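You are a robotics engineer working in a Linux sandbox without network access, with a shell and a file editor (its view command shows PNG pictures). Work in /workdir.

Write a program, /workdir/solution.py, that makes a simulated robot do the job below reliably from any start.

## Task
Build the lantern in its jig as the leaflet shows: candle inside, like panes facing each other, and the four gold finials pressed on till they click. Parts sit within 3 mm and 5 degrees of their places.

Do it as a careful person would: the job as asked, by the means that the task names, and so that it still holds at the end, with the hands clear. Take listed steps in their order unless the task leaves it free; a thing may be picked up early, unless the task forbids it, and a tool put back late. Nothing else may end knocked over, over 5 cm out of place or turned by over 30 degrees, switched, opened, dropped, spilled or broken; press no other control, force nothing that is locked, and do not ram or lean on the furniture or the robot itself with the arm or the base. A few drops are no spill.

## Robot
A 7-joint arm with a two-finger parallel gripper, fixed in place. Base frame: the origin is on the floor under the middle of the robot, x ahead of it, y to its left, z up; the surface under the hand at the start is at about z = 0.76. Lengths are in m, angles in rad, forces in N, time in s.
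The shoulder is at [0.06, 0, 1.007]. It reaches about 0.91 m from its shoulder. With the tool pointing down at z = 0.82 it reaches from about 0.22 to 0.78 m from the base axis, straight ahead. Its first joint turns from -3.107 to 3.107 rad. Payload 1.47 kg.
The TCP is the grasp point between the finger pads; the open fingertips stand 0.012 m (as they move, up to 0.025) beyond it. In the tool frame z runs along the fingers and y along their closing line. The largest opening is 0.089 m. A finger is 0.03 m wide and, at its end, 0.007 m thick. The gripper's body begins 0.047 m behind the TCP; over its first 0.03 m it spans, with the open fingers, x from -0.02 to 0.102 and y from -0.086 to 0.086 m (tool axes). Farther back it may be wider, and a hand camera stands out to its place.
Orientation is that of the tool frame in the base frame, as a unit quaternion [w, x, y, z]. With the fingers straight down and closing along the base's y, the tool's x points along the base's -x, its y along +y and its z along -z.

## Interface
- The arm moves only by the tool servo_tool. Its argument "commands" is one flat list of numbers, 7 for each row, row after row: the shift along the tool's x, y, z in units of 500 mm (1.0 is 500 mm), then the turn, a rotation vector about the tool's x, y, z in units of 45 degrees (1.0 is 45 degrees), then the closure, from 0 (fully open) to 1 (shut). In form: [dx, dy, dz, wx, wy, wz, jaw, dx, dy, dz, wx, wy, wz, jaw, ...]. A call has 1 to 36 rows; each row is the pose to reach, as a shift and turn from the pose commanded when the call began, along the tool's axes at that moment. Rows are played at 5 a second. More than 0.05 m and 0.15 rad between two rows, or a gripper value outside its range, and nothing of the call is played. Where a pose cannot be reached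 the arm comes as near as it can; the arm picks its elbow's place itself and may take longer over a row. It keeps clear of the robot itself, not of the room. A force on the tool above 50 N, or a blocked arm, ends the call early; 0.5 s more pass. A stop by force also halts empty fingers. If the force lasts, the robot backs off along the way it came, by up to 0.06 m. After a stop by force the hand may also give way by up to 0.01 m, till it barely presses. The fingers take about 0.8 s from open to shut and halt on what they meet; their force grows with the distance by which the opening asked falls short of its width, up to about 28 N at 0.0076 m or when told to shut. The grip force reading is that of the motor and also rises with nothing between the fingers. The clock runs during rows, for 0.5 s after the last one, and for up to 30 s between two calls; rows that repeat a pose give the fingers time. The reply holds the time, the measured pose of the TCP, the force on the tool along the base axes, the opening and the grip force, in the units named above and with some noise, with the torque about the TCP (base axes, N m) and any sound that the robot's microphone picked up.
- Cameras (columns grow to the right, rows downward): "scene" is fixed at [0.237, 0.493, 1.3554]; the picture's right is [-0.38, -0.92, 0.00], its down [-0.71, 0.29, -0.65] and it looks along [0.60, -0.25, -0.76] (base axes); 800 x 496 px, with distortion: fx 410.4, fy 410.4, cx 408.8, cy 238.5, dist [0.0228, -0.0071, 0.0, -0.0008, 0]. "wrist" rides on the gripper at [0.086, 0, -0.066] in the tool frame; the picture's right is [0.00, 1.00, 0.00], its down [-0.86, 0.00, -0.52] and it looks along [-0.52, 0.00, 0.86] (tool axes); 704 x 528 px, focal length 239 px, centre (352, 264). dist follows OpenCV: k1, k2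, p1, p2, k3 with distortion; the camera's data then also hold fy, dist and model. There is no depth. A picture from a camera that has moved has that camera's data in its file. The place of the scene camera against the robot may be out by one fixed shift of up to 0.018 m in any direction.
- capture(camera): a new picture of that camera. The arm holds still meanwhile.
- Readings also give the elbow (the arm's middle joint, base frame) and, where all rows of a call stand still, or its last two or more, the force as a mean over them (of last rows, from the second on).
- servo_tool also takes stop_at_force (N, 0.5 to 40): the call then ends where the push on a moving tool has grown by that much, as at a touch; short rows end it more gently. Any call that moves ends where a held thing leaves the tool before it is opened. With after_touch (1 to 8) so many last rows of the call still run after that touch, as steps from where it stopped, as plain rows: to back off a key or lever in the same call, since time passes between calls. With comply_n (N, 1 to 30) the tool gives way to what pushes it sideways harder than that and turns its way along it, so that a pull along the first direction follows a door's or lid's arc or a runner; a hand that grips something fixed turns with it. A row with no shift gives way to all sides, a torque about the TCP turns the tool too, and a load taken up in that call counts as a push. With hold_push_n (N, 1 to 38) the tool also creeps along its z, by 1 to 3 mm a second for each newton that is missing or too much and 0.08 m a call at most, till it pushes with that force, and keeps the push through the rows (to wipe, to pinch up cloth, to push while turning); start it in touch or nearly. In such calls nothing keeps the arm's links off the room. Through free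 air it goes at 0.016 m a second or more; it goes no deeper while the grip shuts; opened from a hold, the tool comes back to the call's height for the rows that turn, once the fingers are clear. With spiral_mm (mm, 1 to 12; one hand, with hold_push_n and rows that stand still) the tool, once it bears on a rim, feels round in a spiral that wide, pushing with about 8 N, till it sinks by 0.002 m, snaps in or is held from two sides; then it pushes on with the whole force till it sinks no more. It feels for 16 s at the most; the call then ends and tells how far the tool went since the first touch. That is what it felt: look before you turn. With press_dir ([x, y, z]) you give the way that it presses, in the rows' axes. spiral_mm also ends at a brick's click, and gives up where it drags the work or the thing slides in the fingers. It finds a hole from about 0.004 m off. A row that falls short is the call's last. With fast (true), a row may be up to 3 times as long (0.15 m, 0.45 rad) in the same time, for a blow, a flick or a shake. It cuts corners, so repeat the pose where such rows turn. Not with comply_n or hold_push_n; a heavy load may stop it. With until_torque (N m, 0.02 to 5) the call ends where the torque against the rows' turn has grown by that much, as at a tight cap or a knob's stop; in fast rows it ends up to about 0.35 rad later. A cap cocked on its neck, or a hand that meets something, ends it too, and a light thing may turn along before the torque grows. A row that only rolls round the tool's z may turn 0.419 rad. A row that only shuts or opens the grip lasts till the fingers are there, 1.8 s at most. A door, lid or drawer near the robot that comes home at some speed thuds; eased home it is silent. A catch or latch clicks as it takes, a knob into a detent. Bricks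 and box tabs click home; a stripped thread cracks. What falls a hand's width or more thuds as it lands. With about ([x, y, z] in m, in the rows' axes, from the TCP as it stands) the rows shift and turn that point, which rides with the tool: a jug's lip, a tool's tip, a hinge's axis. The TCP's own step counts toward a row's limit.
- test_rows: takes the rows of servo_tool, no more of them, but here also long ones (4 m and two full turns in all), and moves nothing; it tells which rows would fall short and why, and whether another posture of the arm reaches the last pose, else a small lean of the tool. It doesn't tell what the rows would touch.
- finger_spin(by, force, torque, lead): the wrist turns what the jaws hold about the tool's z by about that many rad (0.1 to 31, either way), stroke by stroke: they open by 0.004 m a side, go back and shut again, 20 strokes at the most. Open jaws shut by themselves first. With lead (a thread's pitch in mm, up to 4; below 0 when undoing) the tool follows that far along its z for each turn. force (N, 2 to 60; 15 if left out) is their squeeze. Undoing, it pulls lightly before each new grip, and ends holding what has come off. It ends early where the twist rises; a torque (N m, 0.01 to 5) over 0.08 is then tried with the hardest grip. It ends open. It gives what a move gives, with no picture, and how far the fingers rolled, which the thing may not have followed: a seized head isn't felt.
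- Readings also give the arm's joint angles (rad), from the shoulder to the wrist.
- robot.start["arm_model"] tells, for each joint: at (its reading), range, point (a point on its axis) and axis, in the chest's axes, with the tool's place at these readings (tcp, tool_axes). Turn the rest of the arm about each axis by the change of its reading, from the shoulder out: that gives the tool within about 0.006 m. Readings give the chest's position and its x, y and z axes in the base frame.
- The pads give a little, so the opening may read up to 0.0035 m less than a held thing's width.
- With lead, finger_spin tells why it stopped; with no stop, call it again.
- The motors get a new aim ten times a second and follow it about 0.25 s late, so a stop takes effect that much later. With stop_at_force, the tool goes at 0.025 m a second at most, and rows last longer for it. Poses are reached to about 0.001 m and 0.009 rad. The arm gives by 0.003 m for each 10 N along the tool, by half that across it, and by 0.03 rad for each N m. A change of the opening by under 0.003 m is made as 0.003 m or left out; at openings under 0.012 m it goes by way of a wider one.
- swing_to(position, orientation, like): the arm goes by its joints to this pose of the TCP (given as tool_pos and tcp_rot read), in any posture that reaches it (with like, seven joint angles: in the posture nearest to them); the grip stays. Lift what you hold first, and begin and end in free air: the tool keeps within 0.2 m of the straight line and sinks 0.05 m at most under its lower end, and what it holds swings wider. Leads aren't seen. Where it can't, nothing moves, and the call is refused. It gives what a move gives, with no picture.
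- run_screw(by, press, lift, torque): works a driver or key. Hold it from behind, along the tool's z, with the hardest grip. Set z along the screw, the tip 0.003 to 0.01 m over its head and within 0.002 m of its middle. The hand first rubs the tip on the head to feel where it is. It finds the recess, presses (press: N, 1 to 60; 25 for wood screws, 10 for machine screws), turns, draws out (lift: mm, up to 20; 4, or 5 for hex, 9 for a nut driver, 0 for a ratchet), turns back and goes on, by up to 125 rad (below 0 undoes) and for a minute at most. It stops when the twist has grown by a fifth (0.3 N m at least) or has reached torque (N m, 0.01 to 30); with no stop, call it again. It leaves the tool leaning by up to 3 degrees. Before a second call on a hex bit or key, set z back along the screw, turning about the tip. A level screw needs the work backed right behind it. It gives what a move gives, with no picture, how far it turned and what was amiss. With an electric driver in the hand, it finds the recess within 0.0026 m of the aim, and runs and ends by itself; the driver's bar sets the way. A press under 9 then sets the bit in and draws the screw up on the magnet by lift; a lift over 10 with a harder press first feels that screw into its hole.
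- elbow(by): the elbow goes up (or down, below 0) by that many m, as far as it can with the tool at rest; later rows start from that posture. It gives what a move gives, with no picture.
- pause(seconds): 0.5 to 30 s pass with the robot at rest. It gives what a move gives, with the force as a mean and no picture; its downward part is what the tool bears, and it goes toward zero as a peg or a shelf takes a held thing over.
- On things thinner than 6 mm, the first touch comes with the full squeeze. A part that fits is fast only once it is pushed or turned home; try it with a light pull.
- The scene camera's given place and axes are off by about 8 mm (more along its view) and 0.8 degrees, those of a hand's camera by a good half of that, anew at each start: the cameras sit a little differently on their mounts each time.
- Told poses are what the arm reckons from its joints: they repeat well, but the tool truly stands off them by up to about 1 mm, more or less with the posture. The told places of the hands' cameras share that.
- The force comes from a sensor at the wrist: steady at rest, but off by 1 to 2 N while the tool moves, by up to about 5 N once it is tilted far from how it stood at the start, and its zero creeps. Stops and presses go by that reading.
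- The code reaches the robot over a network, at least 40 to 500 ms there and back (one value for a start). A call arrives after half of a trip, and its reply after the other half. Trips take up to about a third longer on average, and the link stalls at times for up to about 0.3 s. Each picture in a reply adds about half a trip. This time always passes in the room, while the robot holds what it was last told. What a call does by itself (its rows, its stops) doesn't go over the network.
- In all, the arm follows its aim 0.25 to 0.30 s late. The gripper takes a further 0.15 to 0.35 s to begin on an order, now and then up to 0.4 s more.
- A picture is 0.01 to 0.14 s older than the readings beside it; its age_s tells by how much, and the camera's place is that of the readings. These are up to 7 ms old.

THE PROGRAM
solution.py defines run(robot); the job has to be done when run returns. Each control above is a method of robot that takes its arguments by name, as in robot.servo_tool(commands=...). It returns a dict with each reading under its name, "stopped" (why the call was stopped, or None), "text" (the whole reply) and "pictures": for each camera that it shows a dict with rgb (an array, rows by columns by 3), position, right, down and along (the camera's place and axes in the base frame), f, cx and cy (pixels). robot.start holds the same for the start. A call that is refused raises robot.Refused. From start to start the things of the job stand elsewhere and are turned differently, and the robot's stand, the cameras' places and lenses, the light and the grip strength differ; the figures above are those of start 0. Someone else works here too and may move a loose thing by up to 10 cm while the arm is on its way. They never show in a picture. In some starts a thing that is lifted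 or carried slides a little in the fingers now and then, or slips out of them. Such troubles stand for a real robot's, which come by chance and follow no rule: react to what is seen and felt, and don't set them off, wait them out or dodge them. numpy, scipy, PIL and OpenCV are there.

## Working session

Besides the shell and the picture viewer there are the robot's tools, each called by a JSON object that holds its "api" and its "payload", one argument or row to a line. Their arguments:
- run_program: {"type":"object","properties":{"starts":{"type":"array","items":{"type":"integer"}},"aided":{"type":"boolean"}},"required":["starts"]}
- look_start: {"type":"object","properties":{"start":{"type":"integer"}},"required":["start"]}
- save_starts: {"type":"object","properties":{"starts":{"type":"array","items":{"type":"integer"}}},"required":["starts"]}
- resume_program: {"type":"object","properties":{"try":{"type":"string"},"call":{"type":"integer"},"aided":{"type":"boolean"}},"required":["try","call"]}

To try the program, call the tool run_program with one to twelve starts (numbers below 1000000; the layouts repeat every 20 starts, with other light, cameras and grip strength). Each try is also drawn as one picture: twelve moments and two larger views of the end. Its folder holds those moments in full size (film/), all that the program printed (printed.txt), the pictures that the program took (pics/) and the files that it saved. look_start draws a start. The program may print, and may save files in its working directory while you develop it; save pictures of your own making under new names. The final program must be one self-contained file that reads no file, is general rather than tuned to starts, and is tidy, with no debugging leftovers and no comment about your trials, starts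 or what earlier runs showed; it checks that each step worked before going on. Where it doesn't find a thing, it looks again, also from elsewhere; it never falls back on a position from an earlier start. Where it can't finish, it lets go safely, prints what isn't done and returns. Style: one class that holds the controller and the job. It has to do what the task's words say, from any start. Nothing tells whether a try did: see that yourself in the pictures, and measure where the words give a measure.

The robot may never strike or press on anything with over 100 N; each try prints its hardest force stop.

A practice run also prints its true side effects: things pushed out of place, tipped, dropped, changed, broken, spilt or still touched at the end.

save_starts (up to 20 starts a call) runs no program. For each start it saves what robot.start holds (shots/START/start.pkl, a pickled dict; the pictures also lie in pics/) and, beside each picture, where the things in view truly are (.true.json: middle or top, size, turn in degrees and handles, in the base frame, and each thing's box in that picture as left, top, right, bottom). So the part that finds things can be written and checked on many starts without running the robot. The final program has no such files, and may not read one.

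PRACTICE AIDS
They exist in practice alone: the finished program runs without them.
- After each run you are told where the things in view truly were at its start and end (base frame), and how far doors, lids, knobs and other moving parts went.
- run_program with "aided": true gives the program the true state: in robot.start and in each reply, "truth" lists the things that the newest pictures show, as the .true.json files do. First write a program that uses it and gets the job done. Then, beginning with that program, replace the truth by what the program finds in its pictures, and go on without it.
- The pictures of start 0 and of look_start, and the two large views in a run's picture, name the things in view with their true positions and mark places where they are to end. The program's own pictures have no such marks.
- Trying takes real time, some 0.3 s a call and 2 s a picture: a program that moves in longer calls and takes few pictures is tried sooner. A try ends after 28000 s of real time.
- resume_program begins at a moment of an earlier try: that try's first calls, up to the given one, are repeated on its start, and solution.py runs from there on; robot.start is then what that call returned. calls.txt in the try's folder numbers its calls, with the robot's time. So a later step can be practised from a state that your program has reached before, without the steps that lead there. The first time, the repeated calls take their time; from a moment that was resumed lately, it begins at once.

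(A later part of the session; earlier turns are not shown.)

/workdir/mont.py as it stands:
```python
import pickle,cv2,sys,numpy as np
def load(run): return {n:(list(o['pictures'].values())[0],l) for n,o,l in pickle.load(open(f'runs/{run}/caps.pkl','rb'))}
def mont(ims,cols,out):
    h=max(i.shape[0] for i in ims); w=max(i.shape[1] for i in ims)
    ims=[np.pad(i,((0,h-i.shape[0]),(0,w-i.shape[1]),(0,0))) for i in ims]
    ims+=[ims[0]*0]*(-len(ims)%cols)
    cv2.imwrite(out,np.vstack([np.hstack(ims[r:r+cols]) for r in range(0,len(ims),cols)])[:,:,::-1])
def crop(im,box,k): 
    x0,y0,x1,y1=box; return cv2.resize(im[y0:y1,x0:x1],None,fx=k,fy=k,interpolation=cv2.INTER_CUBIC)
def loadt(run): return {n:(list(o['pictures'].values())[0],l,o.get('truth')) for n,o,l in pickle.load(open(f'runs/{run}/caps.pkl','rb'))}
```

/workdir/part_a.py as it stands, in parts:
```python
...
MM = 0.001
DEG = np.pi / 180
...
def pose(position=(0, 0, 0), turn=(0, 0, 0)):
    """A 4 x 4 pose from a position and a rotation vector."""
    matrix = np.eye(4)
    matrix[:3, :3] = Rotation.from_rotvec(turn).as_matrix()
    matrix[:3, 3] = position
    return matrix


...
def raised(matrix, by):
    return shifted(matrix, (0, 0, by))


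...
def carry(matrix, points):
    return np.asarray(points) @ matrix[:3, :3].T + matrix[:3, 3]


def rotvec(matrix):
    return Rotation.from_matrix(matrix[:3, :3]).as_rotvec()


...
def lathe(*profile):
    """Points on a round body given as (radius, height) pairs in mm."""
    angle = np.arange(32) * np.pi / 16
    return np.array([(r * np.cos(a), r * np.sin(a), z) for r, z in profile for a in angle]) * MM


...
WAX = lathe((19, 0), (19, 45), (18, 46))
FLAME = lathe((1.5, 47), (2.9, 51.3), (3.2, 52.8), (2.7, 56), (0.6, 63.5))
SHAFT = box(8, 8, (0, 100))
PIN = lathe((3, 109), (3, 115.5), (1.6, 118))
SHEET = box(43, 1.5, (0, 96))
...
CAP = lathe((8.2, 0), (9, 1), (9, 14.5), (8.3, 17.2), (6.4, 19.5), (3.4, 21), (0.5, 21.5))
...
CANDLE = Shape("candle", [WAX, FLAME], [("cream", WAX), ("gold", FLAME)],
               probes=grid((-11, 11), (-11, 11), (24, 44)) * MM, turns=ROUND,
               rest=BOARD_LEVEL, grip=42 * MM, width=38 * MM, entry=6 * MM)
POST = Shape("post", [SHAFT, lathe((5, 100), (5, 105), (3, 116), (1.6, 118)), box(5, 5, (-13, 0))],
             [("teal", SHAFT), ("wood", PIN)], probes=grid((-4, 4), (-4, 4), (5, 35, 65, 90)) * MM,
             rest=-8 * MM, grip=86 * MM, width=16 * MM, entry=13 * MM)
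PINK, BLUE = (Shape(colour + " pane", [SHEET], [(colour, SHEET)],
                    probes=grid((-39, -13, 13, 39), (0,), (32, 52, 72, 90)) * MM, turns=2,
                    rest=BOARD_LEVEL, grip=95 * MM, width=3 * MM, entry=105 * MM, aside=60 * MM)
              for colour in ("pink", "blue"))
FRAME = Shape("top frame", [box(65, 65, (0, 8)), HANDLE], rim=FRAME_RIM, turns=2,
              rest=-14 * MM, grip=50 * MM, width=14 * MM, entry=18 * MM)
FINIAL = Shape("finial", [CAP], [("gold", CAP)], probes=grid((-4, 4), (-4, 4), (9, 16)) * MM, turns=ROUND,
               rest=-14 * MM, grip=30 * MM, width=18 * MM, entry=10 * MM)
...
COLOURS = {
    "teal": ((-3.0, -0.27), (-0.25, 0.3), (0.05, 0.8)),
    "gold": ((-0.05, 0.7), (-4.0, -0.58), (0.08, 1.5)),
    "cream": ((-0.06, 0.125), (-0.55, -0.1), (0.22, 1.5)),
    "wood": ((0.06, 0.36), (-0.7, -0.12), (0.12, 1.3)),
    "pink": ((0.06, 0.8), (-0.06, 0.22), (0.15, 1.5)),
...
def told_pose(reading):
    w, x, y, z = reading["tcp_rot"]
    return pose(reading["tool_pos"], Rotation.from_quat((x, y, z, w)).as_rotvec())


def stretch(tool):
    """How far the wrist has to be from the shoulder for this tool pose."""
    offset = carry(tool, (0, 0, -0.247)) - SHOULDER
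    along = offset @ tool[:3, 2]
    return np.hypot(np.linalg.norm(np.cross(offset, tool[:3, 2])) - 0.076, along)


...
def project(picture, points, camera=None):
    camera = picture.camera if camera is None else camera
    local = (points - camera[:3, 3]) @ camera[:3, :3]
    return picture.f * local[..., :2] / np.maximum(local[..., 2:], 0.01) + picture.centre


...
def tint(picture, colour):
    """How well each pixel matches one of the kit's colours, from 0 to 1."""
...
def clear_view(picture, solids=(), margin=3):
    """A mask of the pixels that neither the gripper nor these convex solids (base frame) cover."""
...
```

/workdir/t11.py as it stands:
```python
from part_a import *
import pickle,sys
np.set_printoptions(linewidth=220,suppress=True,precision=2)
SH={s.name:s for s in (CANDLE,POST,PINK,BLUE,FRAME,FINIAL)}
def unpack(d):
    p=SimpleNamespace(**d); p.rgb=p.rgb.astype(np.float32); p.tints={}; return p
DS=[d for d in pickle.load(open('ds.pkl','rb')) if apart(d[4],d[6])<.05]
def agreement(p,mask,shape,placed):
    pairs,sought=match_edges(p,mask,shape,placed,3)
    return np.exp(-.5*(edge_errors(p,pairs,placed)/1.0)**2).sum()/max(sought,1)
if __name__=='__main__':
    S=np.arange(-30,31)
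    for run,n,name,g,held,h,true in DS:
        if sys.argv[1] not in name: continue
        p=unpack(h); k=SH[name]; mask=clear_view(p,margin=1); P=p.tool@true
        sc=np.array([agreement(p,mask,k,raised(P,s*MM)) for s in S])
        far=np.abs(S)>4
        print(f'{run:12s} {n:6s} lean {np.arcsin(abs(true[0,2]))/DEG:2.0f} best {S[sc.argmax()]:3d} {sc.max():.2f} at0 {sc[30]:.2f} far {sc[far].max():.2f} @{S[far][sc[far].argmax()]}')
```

```bash
cd /workdir && cat > t12.py <<'EOF'
from t11 import *
COLLAR=lathe((5,100),(5,107),(3,109),(3,116),(1.6,118))
PAINT={POST:[('teal',SHAFT),(None,lathe((5,100),(5,107))),(None,PIN)],CANDLE:[('cream',WAX),('gold',FLAME)],PINK:[('pink',SHEET)],BLUE:[('blue',SHEET)],FINIAL:[('gold',CAP)]}
def silhouette(p,solid):
    m=np.zeros(p.rgb.shape[:2],np.uint8)
    cv2.fillConvexPoly(m,cv2.convexHull(np.round(16*np.clip(project(p,solid),-2000,2000)).astype(np.int32)),1,cv2.LINE_8,4)
    return m>0
def cover(p,mask,shape,placed):
    ev=np.zeros(mask.shape,np.float32)
    for col,solid in PAINT[shape]:
        m=silhouette(p,carry(placed,solid))
        ev[m]=(tint(p,col)[m]-.4) if col else 0
    return (ev*mask).sum()
if __name__=='__main__':
    S=np.arange(-30,31); out=[]
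    for run,n,name,g,held,h,true in DS:
        if sys.argv[1] not in name or (run=='010_start10' and int(n)>146): continue
        k=SH[name]; res=[]
        for pk,t in ((g,held),(h,true)):
            p=unpack(pk); mask=clear_view(p,margin=0); P=p.tool@t
            sc=np.array([cover(p,mask,k,raised(P,s*MM)) for s in S]); far=np.abs(S)>5
            res.append(f'{S[sc.argmax()]:3d} {sc.max():5.0f} {sc[30]/sc.max():.2f} {sc[far].max()/sc.max():.2f}')
        print(f'{run:11s} {n:5s} {np.arcsin(abs(true[0,2]))/DEG:2.0f}',' |'.join(res))
EOF
for s in post fin candle pane; do echo $s; python t12.py $s | pr -3 -t -w 200 | expand; done
```

```text
post
006_start0  post0  0  -1  2039 1.00 0.90 |  0  2072 1.00 0.89      008_start17 post0  0   0  2116 1.00 0.89 |  0  1983 1.00 0.90      010_start1  115    0   0  2403 1.00 0.90 | -1  2127 0.99 0.89
006_start0  post1  0  -1  2152 0.99 0.90 |  1  2070 0.99 0.91      008_start17 post1  0   0  2146 1.00 0.89 |  0  2082 1.00 0.89      010_start1  120    0   0  2403 1.00 0.90 | -1  2108 0.98 0.91
006_start0  post2  0  -1  1990 0.99 0.89 |  0  1961 1.00 0.89      008_start17 post2  0   0  2100 1.00 0.90 |  0  2151 1.00 0.90      010_start1  122    0   0  2403 1.00 0.90 | -1  2124 0.98 0.90
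006_start0  post3  0  -1  2107 1.00 0.90 |  0  2064 1.00 0.89      008_start17 post3  0   0  2204 1.00 0.90 |  0  2053 1.00 0.89      010_start1  124    0   0  2403 1.00 0.90 | -1  2076 0.99 0.89
008_start1  post0  0  -1  2292 0.99 0.90 | -1  2210 0.98 0.91      010_start1  62     0   0  2403 1.00 0.90 |  0  2154 1.00 0.88      010_start1  144   10  -1  1838 0.98 0.90 | -1  1784 0.99 0.90
008_start1  post1  0  -1  2405 0.99 0.90 | -1  2263 0.99 0.90      010_start1  64     0   0  2403 1.00 0.90 |  0  2185 1.00 0.88      010_start1  146   10  -1  1838 0.98 0.90 | -1  1780 0.99 0.90
008_start1  post2  0  -1  2309 0.99 0.90 | -1  2189 0.99 0.89      010_start1  69     0   0  2403 1.00 0.90 | -1  2101 0.99 0.90      010_start1  151   10  -1  1838 0.98 0.90 |  0  1776 1.00 0.90
008_start1  post3  0  -1  2283 0.99 0.90 |  1  2172 1.00 0.91      010_start1  74     0   0  2403 1.00 0.90 |  0  2014 1.00 0.89      010_start1  171    0  -1  1996 0.98 0.89 |  0  2161 1.00 0.89
008_start2  post0  0   0  2286 1.00 0.88 |  0  2202 1.00 0.89      010_start1  76     0   0  2403 1.00 0.90 |  0  2046 1.00 0.89      010_start1  191   10  -1  1905 0.98 0.91 | -1  1796 0.99 0.89
008_start2  post1  0  -1  2411 0.99 0.90 |  0  2328 1.00 0.89      010_start1  81     0   0  2403 1.00 0.90 | -1  2108 0.99 0.90      010_start1  193   10  -1  1905 0.98 0.91 |  0  1791 1.00 0.89
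008_start2  post2  0  -1  2162 0.99 0.89 |  0  2313 1.00 0.88      010_start1  83     0   0  2403 1.00 0.90 |  0  2156 1.00 0.89      010_start10 62     0   0  2066 1.00 0.90 |  0  2011 1.00 0.89
008_start2  post3  0  -1  2264 0.99 0.90 | -1  1940 0.98 0.92      010_start1  88     0   0  2403 1.00 0.90 |  0  2164 1.00 0.89      010_start10 95    20  -1  1400 1.00 0.90 | -2   769 0.97 0.96
008_start3  post0  0   0  1996 1.00 0.89 | -1  2073 0.99 0.89      010_start1  90     0   0  2403 1.00 0.90 | -1  2115 0.99 0.90      010_start10 97    20  -1  1400 1.00 0.90 |  5   860 0.97 0.98
008_start3  post1  0   0  2319 1.00 0.90 |  0  2242 1.00 0.88      010_start1  95     0   0  2403 1.00 0.90 | -1  2127 0.99 0.89      010_start10 99    20  -1  1400 1.00 0.90 |  7   888 0.96 1.00
008_start3  post2  0   0  2141 1.00 0.88 |  0  2125 1.00 0.89      010_start1  97     0   0  2403 1.00 0.90 | -1  2103 0.99 0.91      010_start10 118   20  -1  1568 0.98 0.89 | -1  1353 1.00 0.92
008_start3  post3  0   0  2387 1.00 0.89 |  1  2167 0.99 0.90      010_start1  102    0   0  2403 1.00 0.90 | -1  2124 0.99 0.89      010_start10 120   20  -1  1568 0.98 0.89 |  0  1380 1.00 0.90
008_start10 post0  0   1  2149 1.00 0.91 | -3  2631 0.96 0.95      010_start1  104    0   0  2403 1.00 0.90 | -1  2109 0.99 0.89      010_start10 140   30  -1   895 0.99 0.91 | -1   911 0.99 0.90
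008_start11 post0  0   0  1841 1.00 0.90 |  0  1776 1.00 0.89      010_start1  109    0   0  2403 1.00 0.90 | -1  2181 0.99 0.91      010_start10 142   30  -1   895 0.99 0.91 | -2   886 0.97 0.94
008_start11 post1  0  -1  2012 0.99 0.90 |  1  1869 1.00 0.92      010_start1  111    0   0  2403 1.00 0.90 | -1  2129 0.99 0.89      010_start10 144   30  -1   895 0.99 0.91 | -3   773 0.97 0.99
008_start11 post2  0  -1  1891 0.99 0.91 |  0  1783 1.00 0.90      010_start1  113    0   0  2403 1.00 0.90 |  0  2095 1.00 0.89      010_start10 146   30  -1   895 0.99 0.91 | -6   756 0.92 1.00
008_start11 post3  0   0  1914 1.00 0.92 |  0  1787 1.00 0.90
fin
006_start0  fin0   0  -1   534 0.96 0.69 |  0   633 1.00 0.72      008_start3  fin3   0  -1   531 0.99 0.64 | -1   653 0.99 0.74      010_start1  385    0  -1   394 0.97 0.57 | -1   604 0.99 0.71
006_start0  fin1   0  -1   628 0.96 0.73 |  0   616 1.00 0.71      008_start10 fin1   0   0   583 1.00 0.63 |  0   689 1.00 0.75      010_start1  387    0  -1   394 0.97 0.57 | -1   584 0.99 0.72
006_start0  fin2   0  -1   608 0.96 0.71 |  0   650 1.00 0.72      008_start10 fin2   0  -1   540 0.97 0.62 |  1   680 1.00 0.79      010_start1  393    0  -1   394 0.97 0.57 |  0   619 1.00 0.73
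006_start0  fin3   0  -1   617 0.98 0.71 | -1   606 1.00 0.71      008_start10 fin3   0  -1   555 1.00 0.65 |  0   678 1.00 0.73      010_start1  399    0  -1   394 0.97 0.57 | -1   596 0.99 0.73
008_start1  fin0   0  -1   625 0.96 0.70 | -1   662 0.98 0.70      008_start11 fin0   0  -1   459 0.97 0.67 |  0   542 1.00 0.79      010_start1  401    0  -1   394 0.97 0.57 | -1   624 0.99 0.76
008_start1  fin1   0  -1   551 0.98 0.63 |  0   593 1.00 0.80      008_start11 fin1   0  -1   475 0.97 0.64 | -1   509 0.99 0.74      010_start1  407    0  -1   394 0.97 0.57 | -2   604 0.98 0.75
008_start1  fin2   0  -1   582 0.98 0.62 |  0   682 1.00 0.75      008_start11 fin2   0  -1   499 0.98 0.67 |  0   531 1.00 0.83      010_start1  409    0  -1   394 0.97 0.57 | -2   591 0.98 0.79
008_start1  fin3   0  -1   628 0.98 0.66 | -2   612 0.97 0.72      008_start11 fin3   0  -1   477 0.98 0.66 | -2   523 0.99 0.72      010_start1  436    0  -1   563 0.97 0.69 | -2   580 0.99 0.74
008_start2  fin0   0  -1   528 0.99 0.63 |  0   722 1.00 0.81      008_start17 fin0   0  -1   484 1.00 0.59 |  1   658 1.00 0.73      010_start1  438    0  -1   563 0.97 0.69 | -1   588 0.99 0.73
008_start2  fin1   0  -1   660 0.98 0.66 |  0   679 1.00 0.77      008_start17 fin1   0   0   513 1.00 0.61 |  0   599 1.00 0.80      010_start1  444    0  -1   563 0.97 0.69 | -1   576 0.98 0.72
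008_start2  fin2   0  -1   552 0.97 0.58 |  3   740 0.97 0.86      008_start17 fin2   0   0   462 1.00 0.64 |  0   675 1.00 0.82      010_start1  450    0  -1   563 0.97 0.69 | -1   583 0.99 0.73
008_start2  fin3   0  -1   617 0.98 0.63 |  0   688 1.00 0.76      008_start17 fin3   0  -1   390 0.98 0.58 | -1   596 0.99 0.74      010_start1  452    0  -1   563 0.97 0.69 | -2   599 0.98 0.76
008_start3  fin0   0  -1   698 0.99 0.70 | -1   663 0.99 0.70      010_start1  327    0  -1   715 0.96 0.76 | -2   543 0.98 0.74      010_start1  458    0  -1   563 0.97 0.69 | -1   581 0.99 0.76
008_start3  fin1   0   0   592 1.00 0.64 | -1   685 0.99 0.70      010_start1  355    0  -1   469 0.98 0.56 | -1   532 0.99 0.71      010_start1  460    0  -1   563 0.97 0.69 | -1   565 0.99 0.75
008_start3  fin2   0   0   587 1.00 0.66 |  0   677 1.00 0.77      010_start1  357    0  -1   469 0.98 0.56 | -1   518 0.99 0.73
candle
006_start0  candle  0  13  2767 0.96 1.00 | -1  4286 0.98 0.88     008_start10 candle  0  13  3695 0.78 1.00 |  0  4485 1.00 0.90     010_start1  42     0  10  3353 0.83 1.00 |  0  4916 1.00 0.84
008_start1  candle  0  12  3466 0.75 1.00 | -1  4764 0.99 0.88     008_start11 candle  0   0  2068 1.00 0.79 |  0  3844 1.00 0.87     010_start10 40     0  12  3279 0.75 1.00 |  0  4075 1.00 0.88
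008_start2  candle  0  -1  2676 0.99 0.79 |  0  5088 1.00 0.85     008_start17 candle  0  -1  1307 0.99 0.68 | -1  4694 0.99 0.88     010_start10 42     0  12  3279 0.75 1.00 | -1  3955 1.00 0.88
008_start3  candle  0   0  3263 1.00 0.92 | -1  4815 0.99 0.87     010_start1  40     0  10  3353 0.83 1.00 |  0  4987 1.00 0.85
pane
006_start0  pane0  0   0   659 1.00 0.96 |  0   655 1.00 0.94      008_start3  pane0  1   0   782 1.00 0.96 |  0   722 1.00 0.94      008_start17 pane0  0  -1   574 0.99 0.95 |  0   714 1.00 0.94
006_start0  pane1  0   0   689 1.00 0.96 |  0   481 1.00 0.93      008_start3  pane1  0   0   742 1.00 0.96 |  1   469 0.99 0.94      008_start17 pane1  0   0   754 1.00 0.97 |  0   494 1.00 0.95
006_start0  pane2  0   1   627 1.00 0.96 |  3   487 0.99 0.99      008_start3  pane2  0   2   501 1.00 0.98 |  2   489 0.98 0.96      008_start17 pane2  0   0   697 1.00 0.95 |  7   524 0.97 1.00
006_start0  pane3  0   1   707 1.00 0.97 |  0   720 1.00 0.95      008_start3  pane3  0   0   761 1.00 0.96 |  0   540 1.00 0.96      008_start17 pane3  0   1   603 1.00 0.96 |  0   731 1.00 0.95
008_start1  pane0  0  -1   758 0.99 0.97 |  1   795 0.99 0.97      008_start10 pane0  0   0   708 1.00 0.97 | -3   647 1.00 0.99      010_start1  214    0   0   737 1.00 0.97 | -3   555 0.98 0.99
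008_start1  pane1  0  -3   720 0.99 0.97 | 23   565 0.93 1.00      008_start10 pane1  0   1   645 1.00 0.96 |  3   487 0.97 0.99      010_start1  216    0   0   737 1.00 0.97 | -2   522 0.99 0.97
008_start1  pane2  0   1   722 1.00 0.96 |  1   580 1.00 0.99      008_start10 pane2  0   0   634 1.00 0.98 |  7   473 0.93 1.00      010_start1  237    0   0   698 1.00 0.97 | 24   609 0.92 1.00
008_start1  pane3  0   1   761 1.00 0.97 |  1   791 1.00 0.98      008_start10 pane3  0   0   706 1.00 0.98 | -1   612 0.99 0.99      010_start1  239    0   0   698 1.00 0.97 | 19   564 0.96 1.00
008_start2  pane0  0   0   676 1.00 0.95 |  0   653 1.00 0.95      008_start11 pane0  0   0   672 1.00 0.98 | -2   638 1.00 0.98      010_start1  260    0   3   721 0.98 0.99 |  2   590 1.00 0.98
008_start2  pane1  0   0   609 1.00 0.95 |  3   520 0.98 0.97      008_start11 pane1  0   2   566 0.99 0.98 | 10   443 0.94 1.00      010_start1  262    0   3   721 0.98 0.99 |  1   607 0.99 0.97
008_start2  pane2  0   0   680 1.00 0.96 |  0   578 1.00 0.95      008_start11 pane2  0   0   579 1.00 0.98 |  2   503 0.99 0.99      010_start1  283    0   2   517 0.96 0.98 | -1   456 1.00 0.98
008_start2  pane3  0   0   765 1.00 0.96 |  0   630 1.00 0.93      008_start11 pane3  0   1   509 0.99 0.99 |  0   492 1.00 0.98
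```

```bash
cd /workdir && cat > t12.py <<'EOF'
from t11 import *
COLOURS['white']=((-.08,.08),(-.12,.1),(.4,1.6))
PAINT={k:k.outlines for k in (POST,CANDLE,PINK,BLUE,FINIAL)}; PAINT[FRAME]=[('white',FRAME.solids[0])]
PAINT[POST]=[('teal',SHAFT)]; PAINT[CANDLE]=[('cream',WAX)]
def silhouette(p,solid):
    m=np.zeros(p.rgb.shape[:2],np.uint8)
    cv2.fillConvexPoly(m,cv2.convexHull(np.round(16*np.clip(project(p,solid),-2000,2000)).astype(np.int32)),1,cv2.LINE_8,4)
    return m>0
def cover(p,mask,shape,placed):
    ev=np.zeros(mask.shape,np.float32)
    for col,solid in PAINT[shape]:
        m=silhouette(p,carry(placed,solid))
        ev[m]=(tint(p,col)[m]-.4) if col else 0
    return (ev*mask).sum()
if __name__=='__main__':
    S=np.arange(-30,31); out=[]
    for run,n,name,g,held,h,true in DS:
        if sys.argv[1] not in name or (run=='010_start10' and int(n)>146): continue
        k=SH[name]; res=[]
        for pk,t in ((h,true),):
            p=unpack(pk); mask=clear_view(p,margin=0); P=p.tool@t
            sc=np.array([cover(p,mask,k,raised(P,s*MM)) for s in S]); far=np.abs(S)>5
            out.append(f'{S[sc.argmax()]}({sc[30]/sc.max():.2f})')
            if k is FRAME:
                sc=np.array([agreement(p,mask,k,raised(P,s*MM)) for s in S]); out.append(f'[edge {S[sc.argmax()]} {sc.max():.2f} {sc[far].max():.2f}]')
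    print(' '.join(out))
EOF
for s in post frame candle; do echo $s; python t12.py $s; done
```

```text
post
-7(0.92) -7(0.92) -8(0.92) -8(0.91) -8(0.90) -7(0.90) -7(0.90) -6(0.92) -7(0.89) -7(0.91) -7(0.91) -7(0.89) -9(0.88) -7(0.91) -9(0.88) -7(0.90) -9(0.86) -8(0.90) -8(0.91) -7(0.90) -8(0.91) -8(0.90) -7(0.92) -7(0.91) -7(0.90) -7(0.92) -7(0.91) -8(0.89) -8(0.90) -7(0.90) -8(0.89) -7(0.90) -8(0.91) -7(0.90) -8(0.90) -8(0.89) -8(0.90) -8(0.90) -8(0.89) -8(0.90) -7(0.90) -8(0.90) -9(0.89) -8(0.89) -8(0.90) -12(0.82) -12(0.82) -11(0.84) -8(0.91) -12(0.82) -12(0.83) -7(0.90) -24(0.68) -16(0.80) -14(0.80) -18(0.72) -18(0.74) -29(0.68) -30(0.67) -30(0.66) -30(0.60)
frame
1(1.00) [edge 0 0.70 0.20] 1(1.00) [edge 0 0.59 0.19] 1(1.00) [edge 0 0.67 0.20] 0(1.00) [edge 0 0.72 0.21] 0(1.00) [edge 0 0.69 0.18] 0(1.00) [edge 0 0.71 0.21] 1(1.00) [edge 0 0.56 0.21] 1(1.00) [edge 0 0.61 0.19] 1(0.99) [edge 1 0.66 0.21]
candle
-1(0.98) -1(0.99) 0(1.00) -1(0.99) 0(1.00) -1(1.00) -1(0.99) 0(1.00) 0(1.00) 2(1.00) -1(1.00)
```

```bash
cd /workdir && python - <<'EOF'
from rp import *
calls=pickle.load(open('runs/010_start10/calls.pkl','rb'))
for i in range(66,76):
    n,kw,o=calls[i-1]
    if n=='capture':
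        d=dict(o['pictures']['wrist']); print(i,n,{k:(np.round(v,4) if k in('position','age_s') else '') for k,v in d.items() if k in('position','age_s')}, o.get('tool_pos')); continue
    T=told_pose(o); print(i,n,len(kw.get('commands',[]))//7,o['t'],o['tool_pos'],(rotvec(pose(turn=(np.pi,0,0))@T)/DEG).round(1),o['joint angles'],round(stretch(T),3),o['stopped']); 
    if i in(71,72): print(o['text'][:600])
EOF
grep -n "" runs/010_start10/log.txt | sed -n 40,60p | cut -c1-200
```

```text
66 servo_tool 15 112.7 [0.6182, 0.1682, 0.9074] [0.1 0.  0. ] [0.19, 0.431, 0.122, 1.646, -0.056, 1.068, 0.33] 0.528 stopped in row 12: the force on the tool changed by as much as was asked; the commanded pose now lies on the row's line, as far along as the tool got
67 servo_tool 5 114.8 [0.6182, 0.1682, 0.9074] [0.1 0.  0. ] [0.19, 0.431, 0.122, 1.646, -0.056, 1.068, 0.33] 0.528 None
68 servo_tool 4 116.3 [0.6179, 0.1682, 0.9725] [0.1 0.  0. ] [0.192, 0.384, 0.124, 1.525, -0.047, 1.234, 0.323] 0.549 None
69 capture {'position': array([0.7 , 0.17, 1.04]), 'age_s': np.float64(0.106)} None
70 servo_tool 1 117.9 [0.6182, 0.1679, 0.9935] [0.1 0.  0. ] [0.192, 0.377, 0.124, 1.475, -0.045, 1.292, 0.321] 0.558 None
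71 servo_tool 8 121.0 [0.5327, 0.473, 0.9942] [-0.1 20.   0.7] [0.728, 0.517, 0.192, 1.351, -0.414, 1.093, 1.056] 0.575 None
t: 121.0
tool_pos: [0.5327, 0.473, 0.9942]
tcp_rot: [0.001, 0.985, -0.006, 0.174]
wrist_force: [-0.4, 0.1, 0.0]
torque: [-0.04, -0.07, 0.0]
grip_width: 0.0364
grasp_force: 0.0
joint angles: [0.728, 0.517, 0.192, 1.351, -0.414, 1.093, 1.056]
elbow: [0.195, 0.1339, 1.2362]
joints allow a turn about the tool's z of: [2.094, -4.363]
chest position: [-0.0001, 0.0, 1.0073]
chest axes: [[1.0, 0.0, 0.0], [0.0, 1.0, 0.0], [0.0, 0.0, 1.0]]
72 servo_tool 3 123.0 [0.5321, 0.4745, 0.9631] [-0.1 20.   0.7] [0.728, 0.534, 0.185, 1.41, -0.429, 1.019, 1.084] 0.566 None
t: 123.0
tool_pos: [0.5321, 0.4745, 0.9631]
tcp_rot: [0.001, 0.985, -0.006, 0.174]
wrist_force: [-0.6, 0.5, 0.3]
mean force: [-0.29, 0.21, 0.07]
torque: [-0.1, -0.07, -0.02]
grip_width: 0.0364
grasp_force: 0.1
joint angles: [0.728, 0.534, 0.185, 1.41, -0.429, 1.019, 1.084]
elbow: [0.198, 0.136, 1.2329]
joints allow a turn about the tool's z of: [2.094, -4.363]
chest position: [-0.0001, 0.0, 1.0073]
chest axes: [[1.0, 0.0, 0.0], [0.0, 1.0, 0.0], [0.0, 0.0, 1.0]]
73 capture {'position': array([0.59, 0.47, 1.05]), 'age_s': np.float64(0.104)} None
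74 servo_tool 5 125.3 [0.5318, 0.475, 0.9631] [-0.1 20.   0.7] [0.73, 0.536, 0.185, 1.408, -0.429, 1.021, 1.084] 0.566 None
75 servo_tool 1 126.2 [0.5316, 0.4743, 0.9923] [-0.2 19.9  0.6] [0.731, 0.52, 0.19, 1.349, -0.414, 1.093, 1.056] 0.576 None
40:      fit post d [-0.2 -0.  -0.2] [-0.2  0.3 -0. ] n 46 s 0.58
41:[58 t98 p57] pick w 0.0161
42:      fit post d [0.5 0.1 0.7] [ 0.  -0.5 -0. ] n 53 s 0.67
43:      fit post d [0.  0.1 0. ] [-0.2  0.  -0. ] n 45 s 0.57
44:[62 t104 p62] track_held [ 0.2  0.1 86.8] [-0.3 -0.1 -0.1] ERR [-0.1  0.4 -1.1] true yaw 0.0 tilt 0
45:      fit foot d [0.1 0.2 0. ] [0. 0. 0.] n 69 s 1.00
46:[64 t107 p62] lower False z 0.9238 F [-0.5, 0.1, 0.4] origin 16.0
47:[65 t110 p62] lower False z 0.9138 F [-0.2, 0.1, 0.2] origin 6.0
48:[66 t113 p62] lower True z 0.9074 F [-0.1, 0.1, 1.0] origin -0.4
49:      fit post d [-0.  0.  0.] [ 0.   0.  -0.4] n 65 s 0.75
50:[69 t116 p69] shows True ERR [ 0.5  0.3 -0.5] true yaw 0.0 tilt 0
51:[69 t116 p69] plan ==== post lean 20 pick -1 place 0
52:      fit post d [ 0.1 -0.3  0. ] [0.  0.  3.9] n 10 s 0.11
53:[75 t126 p73] let_go 
54:[83 t135 p83] survey 
55:     post [-34.7 365.1  -8. ] [0. 0. 0.] ERR [ 0.5  0.2 -0.5] true yaw -90.0 tilt 0
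56:     post [ 40.4 365.2  -8. ] [ 0.   0.  -0.5] ERR [ 0.7  0.3 -0.5] true yaw -90.0 tilt 0
57:     post [ 40.3 295.   -8. ] [ 0.  0. -0.] ERR [ 0.6  0.1 -0.5] true yaw -90.0 tilt 0
58:     pink pane [  20.6 -295.7  -22. ] [ 0.   0.  89.8] ERR [ 1.1 -0.6 -1. ] true yaw -90.0 tilt 0
59:     pink pane [  78.  -175.1  -22. ] [ 0.   0.  89.4] ERR [-1.6  0.1 -1. ] true yaw -90.0 tilt 0
60:     blue pane [  20.5 -175.   -22. ] [ 0.   0.  89.8] ERR [ 0.9  0.1 -1. ] true yaw -90.0 tilt 0
```

```bash
cd /workdir && sed -n 1,20p runs/010_start10/log.txt | cut -c1-200; python - <<'EOF'
from rp import *
calls=pickle.load(open('runs/010_start10/calls.pkl','rb'))
for i,(n,kw,o) in enumerate(calls[:90]):
    if n=='capture':
        print(i+1,[ (np.round(t['centre'],3).tolist()) for t in o.get('truth',[]) if 'post' in t['name']])
EOF
```

```text
   cam [ 2.4 -0.9  3.5] [ 0.1 -0.2  0.4] foot [570.4 120.1 821. ] [0. 0. 0.] from [570. 124. 822.] [0. 0. 0.] 1.0
[28 t44 p28] survey 
     candle [-74.6 175.4 -22. ] [0. 0. 0.] ERR [ 0.7  0.5 -1. ] true yaw -90.0 tilt 0
     post [-34.7 295.2  -8. ] [0.  0.  0.5] ERR [ 0.5  0.4 -0.5] true yaw -90.0 tilt 0
     post [ 40.5 365.7  -8. ] [ 0.   0.  -0.8] ERR [ 0.8  0.8 -0.5] true yaw -90.0 tilt 0
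     post [ 40.4 295.3  -8. ] [ 0.   0.  -0.3] ERR [ 0.6  0.5 -0.5] true yaw -90.0 tilt 0
     post [-34.9 354.4  -8. ] [ 0.   0.  -0.6] ERR [  0.4 -10.4  -0.5] true yaw -90.0 tilt 0
     pink pane [  78.3 -175.1  -22. ] [ 0.   0.  89.7] ERR [-1.3  0.1 -1. ] true yaw -90.0 tilt 0
     pink pane [  20.6 -295.6  -22. ] [ 0.  0. 90.] ERR [ 1.1 -0.4 -1. ] true yaw -90.0 tilt 0
     blue pane [  20.7 -174.9  -22. ] [ 0.   0.  89.7] ERR [ 1.1  0.3 -1. ] true yaw -90.0 tilt 0
     blue pane [  80.5 -295.5  -22. ] [ 0.   0.  89.9] ERR [ 0.9 -0.4 -1. ] true yaw -90.0 tilt 0
     top frame [ 45.5 175.1 -14. ] [ 0.  0. 90.] ERR [ 0.8  0.2 -1. ] true yaw -90.0 tilt 0
     finial [ -49.8 -264.5  -14. ] [0. 0. 0.] ERR [ 0.6 -0.4 -0.5] true yaw -90.0 tilt 0
     finial [ -49.8 -202.8  -14. ] [0. 0. 0.] ERR [ 0.7 -0.7 -0.5] true yaw -90.0 tilt 0
     finial [ -49.8 -140.6  -14. ] [0. 0. 0.] ERR [ 0.6 -0.5 -0.5] true yaw -90.0 tilt 0
     finial [ -49.9 -326.4  -14. ] [0. 0. 0.] ERR [ 0.5 -0.3 -0.5] true yaw -90.0 tilt 0
[28 t44 p28] plan ==== candle lean 0 pick 0 place 0
      fit candle d [ 0.4 -0.2  0. ] [ 0.  0. -0.] n 75 s 0.70
[31 t55 p31] measure ERR [ 1.1  0.4 -1. ] true yaw -90.0 tilt 0 joints [0.414, 0.25, 0.197, 1.913, -0.056, 0.983, 0.635]
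[33 t60 p31] lower False z 0.8410 F [0.0, -0.2, 0.3]
3 [[0.535, 0.485, 0.866], [0.535, 0.415, 0.866], [0.61, 0.485, 0.866], [0.61, 0.415, 0.866]]
6 [[0.535, 0.485, 0.866], [0.535, 0.415, 0.866], [0.61, 0.485, 0.866], [0.61, 0.415, 0.866]]
8 [[0.535, 0.485, 0.866], [0.535, 0.415, 0.866], [0.61, 0.485, 0.866], [0.61, 0.415, 0.866]]
10 [[0.535, 0.485, 0.866], [0.535, 0.415, 0.866], [0.61, 0.485, 0.866], [0.61, 0.415, 0.866]]
12 [[0.535, 0.485, 0.866], [0.535, 0.415, 0.866], [0.61, 0.485, 0.866], [0.61, 0.415, 0.866]]
14 [[0.535, 0.485, 0.866], [0.535, 0.415, 0.866], [0.61, 0.485, 0.866], [0.61, 0.415, 0.866]]
17 [[0.535, 0.485, 0.866], [0.535, 0.415, 0.866], [0.61, 0.485, 0.866], [0.61, 0.415, 0.866]]
19 [[0.535, 0.485, 0.866], [0.535, 0.415, 0.866], [0.61, 0.485, 0.866], [0.61, 0.415, 0.866]]
22 [[0.535, 0.485, 0.866], [0.535, 0.415, 0.866], [0.61, 0.485, 0.866], [0.61, 0.415, 0.866]]
24 [[0.535, 0.485, 0.866], [0.535, 0.415, 0.866], [0.61, 0.485, 0.866], [0.61, 0.415, 0.866]]
26 [[0.535, 0.485, 0.866], [0.535, 0.415, 0.866], [0.61, 0.485, 0.866], [0.61, 0.415, 0.866]]
28 [[0.535, 0.485, 0.866], [0.535, 0.415, 0.866], [0.61, 0.485, 0.866], [0.61, 0.415, 0.866]]
31 [[0.535, 0.485, 0.866], [0.535, 0.415, 0.866], [0.61, 0.485, 0.866], [0.61, 0.415, 0.866]]
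35 [[0.535, 0.485, 0.866], [0.535, 0.415, 0.866], [0.61, 0.485, 0.866], [0.61, 0.415, 0.866]]
40 [[0.535, 0.485, 0.866], [0.535, 0.415, 0.866], [0.61, 0.485, 0.866], [0.61, 0.415, 0.866]]
42 [[0.535, 0.485, 0.866], [0.535, 0.415, 0.866], [0.61, 0.485, 0.866], [0.61, 0.415, 0.866]]
49 [[0.535, 0.485, 0.866], [0.535, 0.415, 0.866], [0.61, 0.485, 0.866], [0.61, 0.415, 0.866]]
53 [[0.535, 0.485, 0.866], [0.535, 0.415, 0.866], [0.61, 0.485, 0.866], [0.61, 0.415, 0.866]]
57 [[0.535, 0.485, 0.866], [0.535, 0.415, 0.867], [0.61, 0.485, 0.866], [0.61, 0.415, 0.866]]
62 [[0.535, 0.485, 0.866], [0.619, 0.168, 0.899], [0.61, 0.485, 0.866], [0.61, 0.415, 0.866]]
69 [[0.535, 0.485, 0.866], [0.618, 0.168, 0.874], [0.61, 0.485, 0.866], [0.61, 0.415, 0.866]]
73 [[0.535, 0.485, 0.866], [0.618, 0.168, 0.874], [0.61, 0.485, 0.866], [0.61, 0.415, 0.866]]
77 [[0.535, 0.485, 0.866], [0.618, 0.168, 0.874], [0.61, 0.485, 0.866], [0.61, 0.415, 0.866]]
79 [[0.535, 0.485, 0.866], [0.618, 0.168, 0.874], [0.61, 0.485, 0.866], [0.61, 0.415, 0.866]]
81 [[0.535, 0.485, 0.866], [0.618, 0.168, 0.874], [0.61, 0.485, 0.866], [0.61, 0.415, 0.866]]
83 [[0.535, 0.485, 0.866], [0.618, 0.168, 0.874], [0.61, 0.485, 0.866], [0.61, 0.415, 0.866]]
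86 [[0.535, 0.485, 0.866], [0.618, 0.168, 0.874], [0.61, 0.485, 0.866], [0.61, 0.415, 0.866]]
90 [[0.535, 0.485, 0.867], [0.618, 0.168, 0.874], [0.61, 0.485, 0.866], [0.61, 0.415, 0.866]]
```

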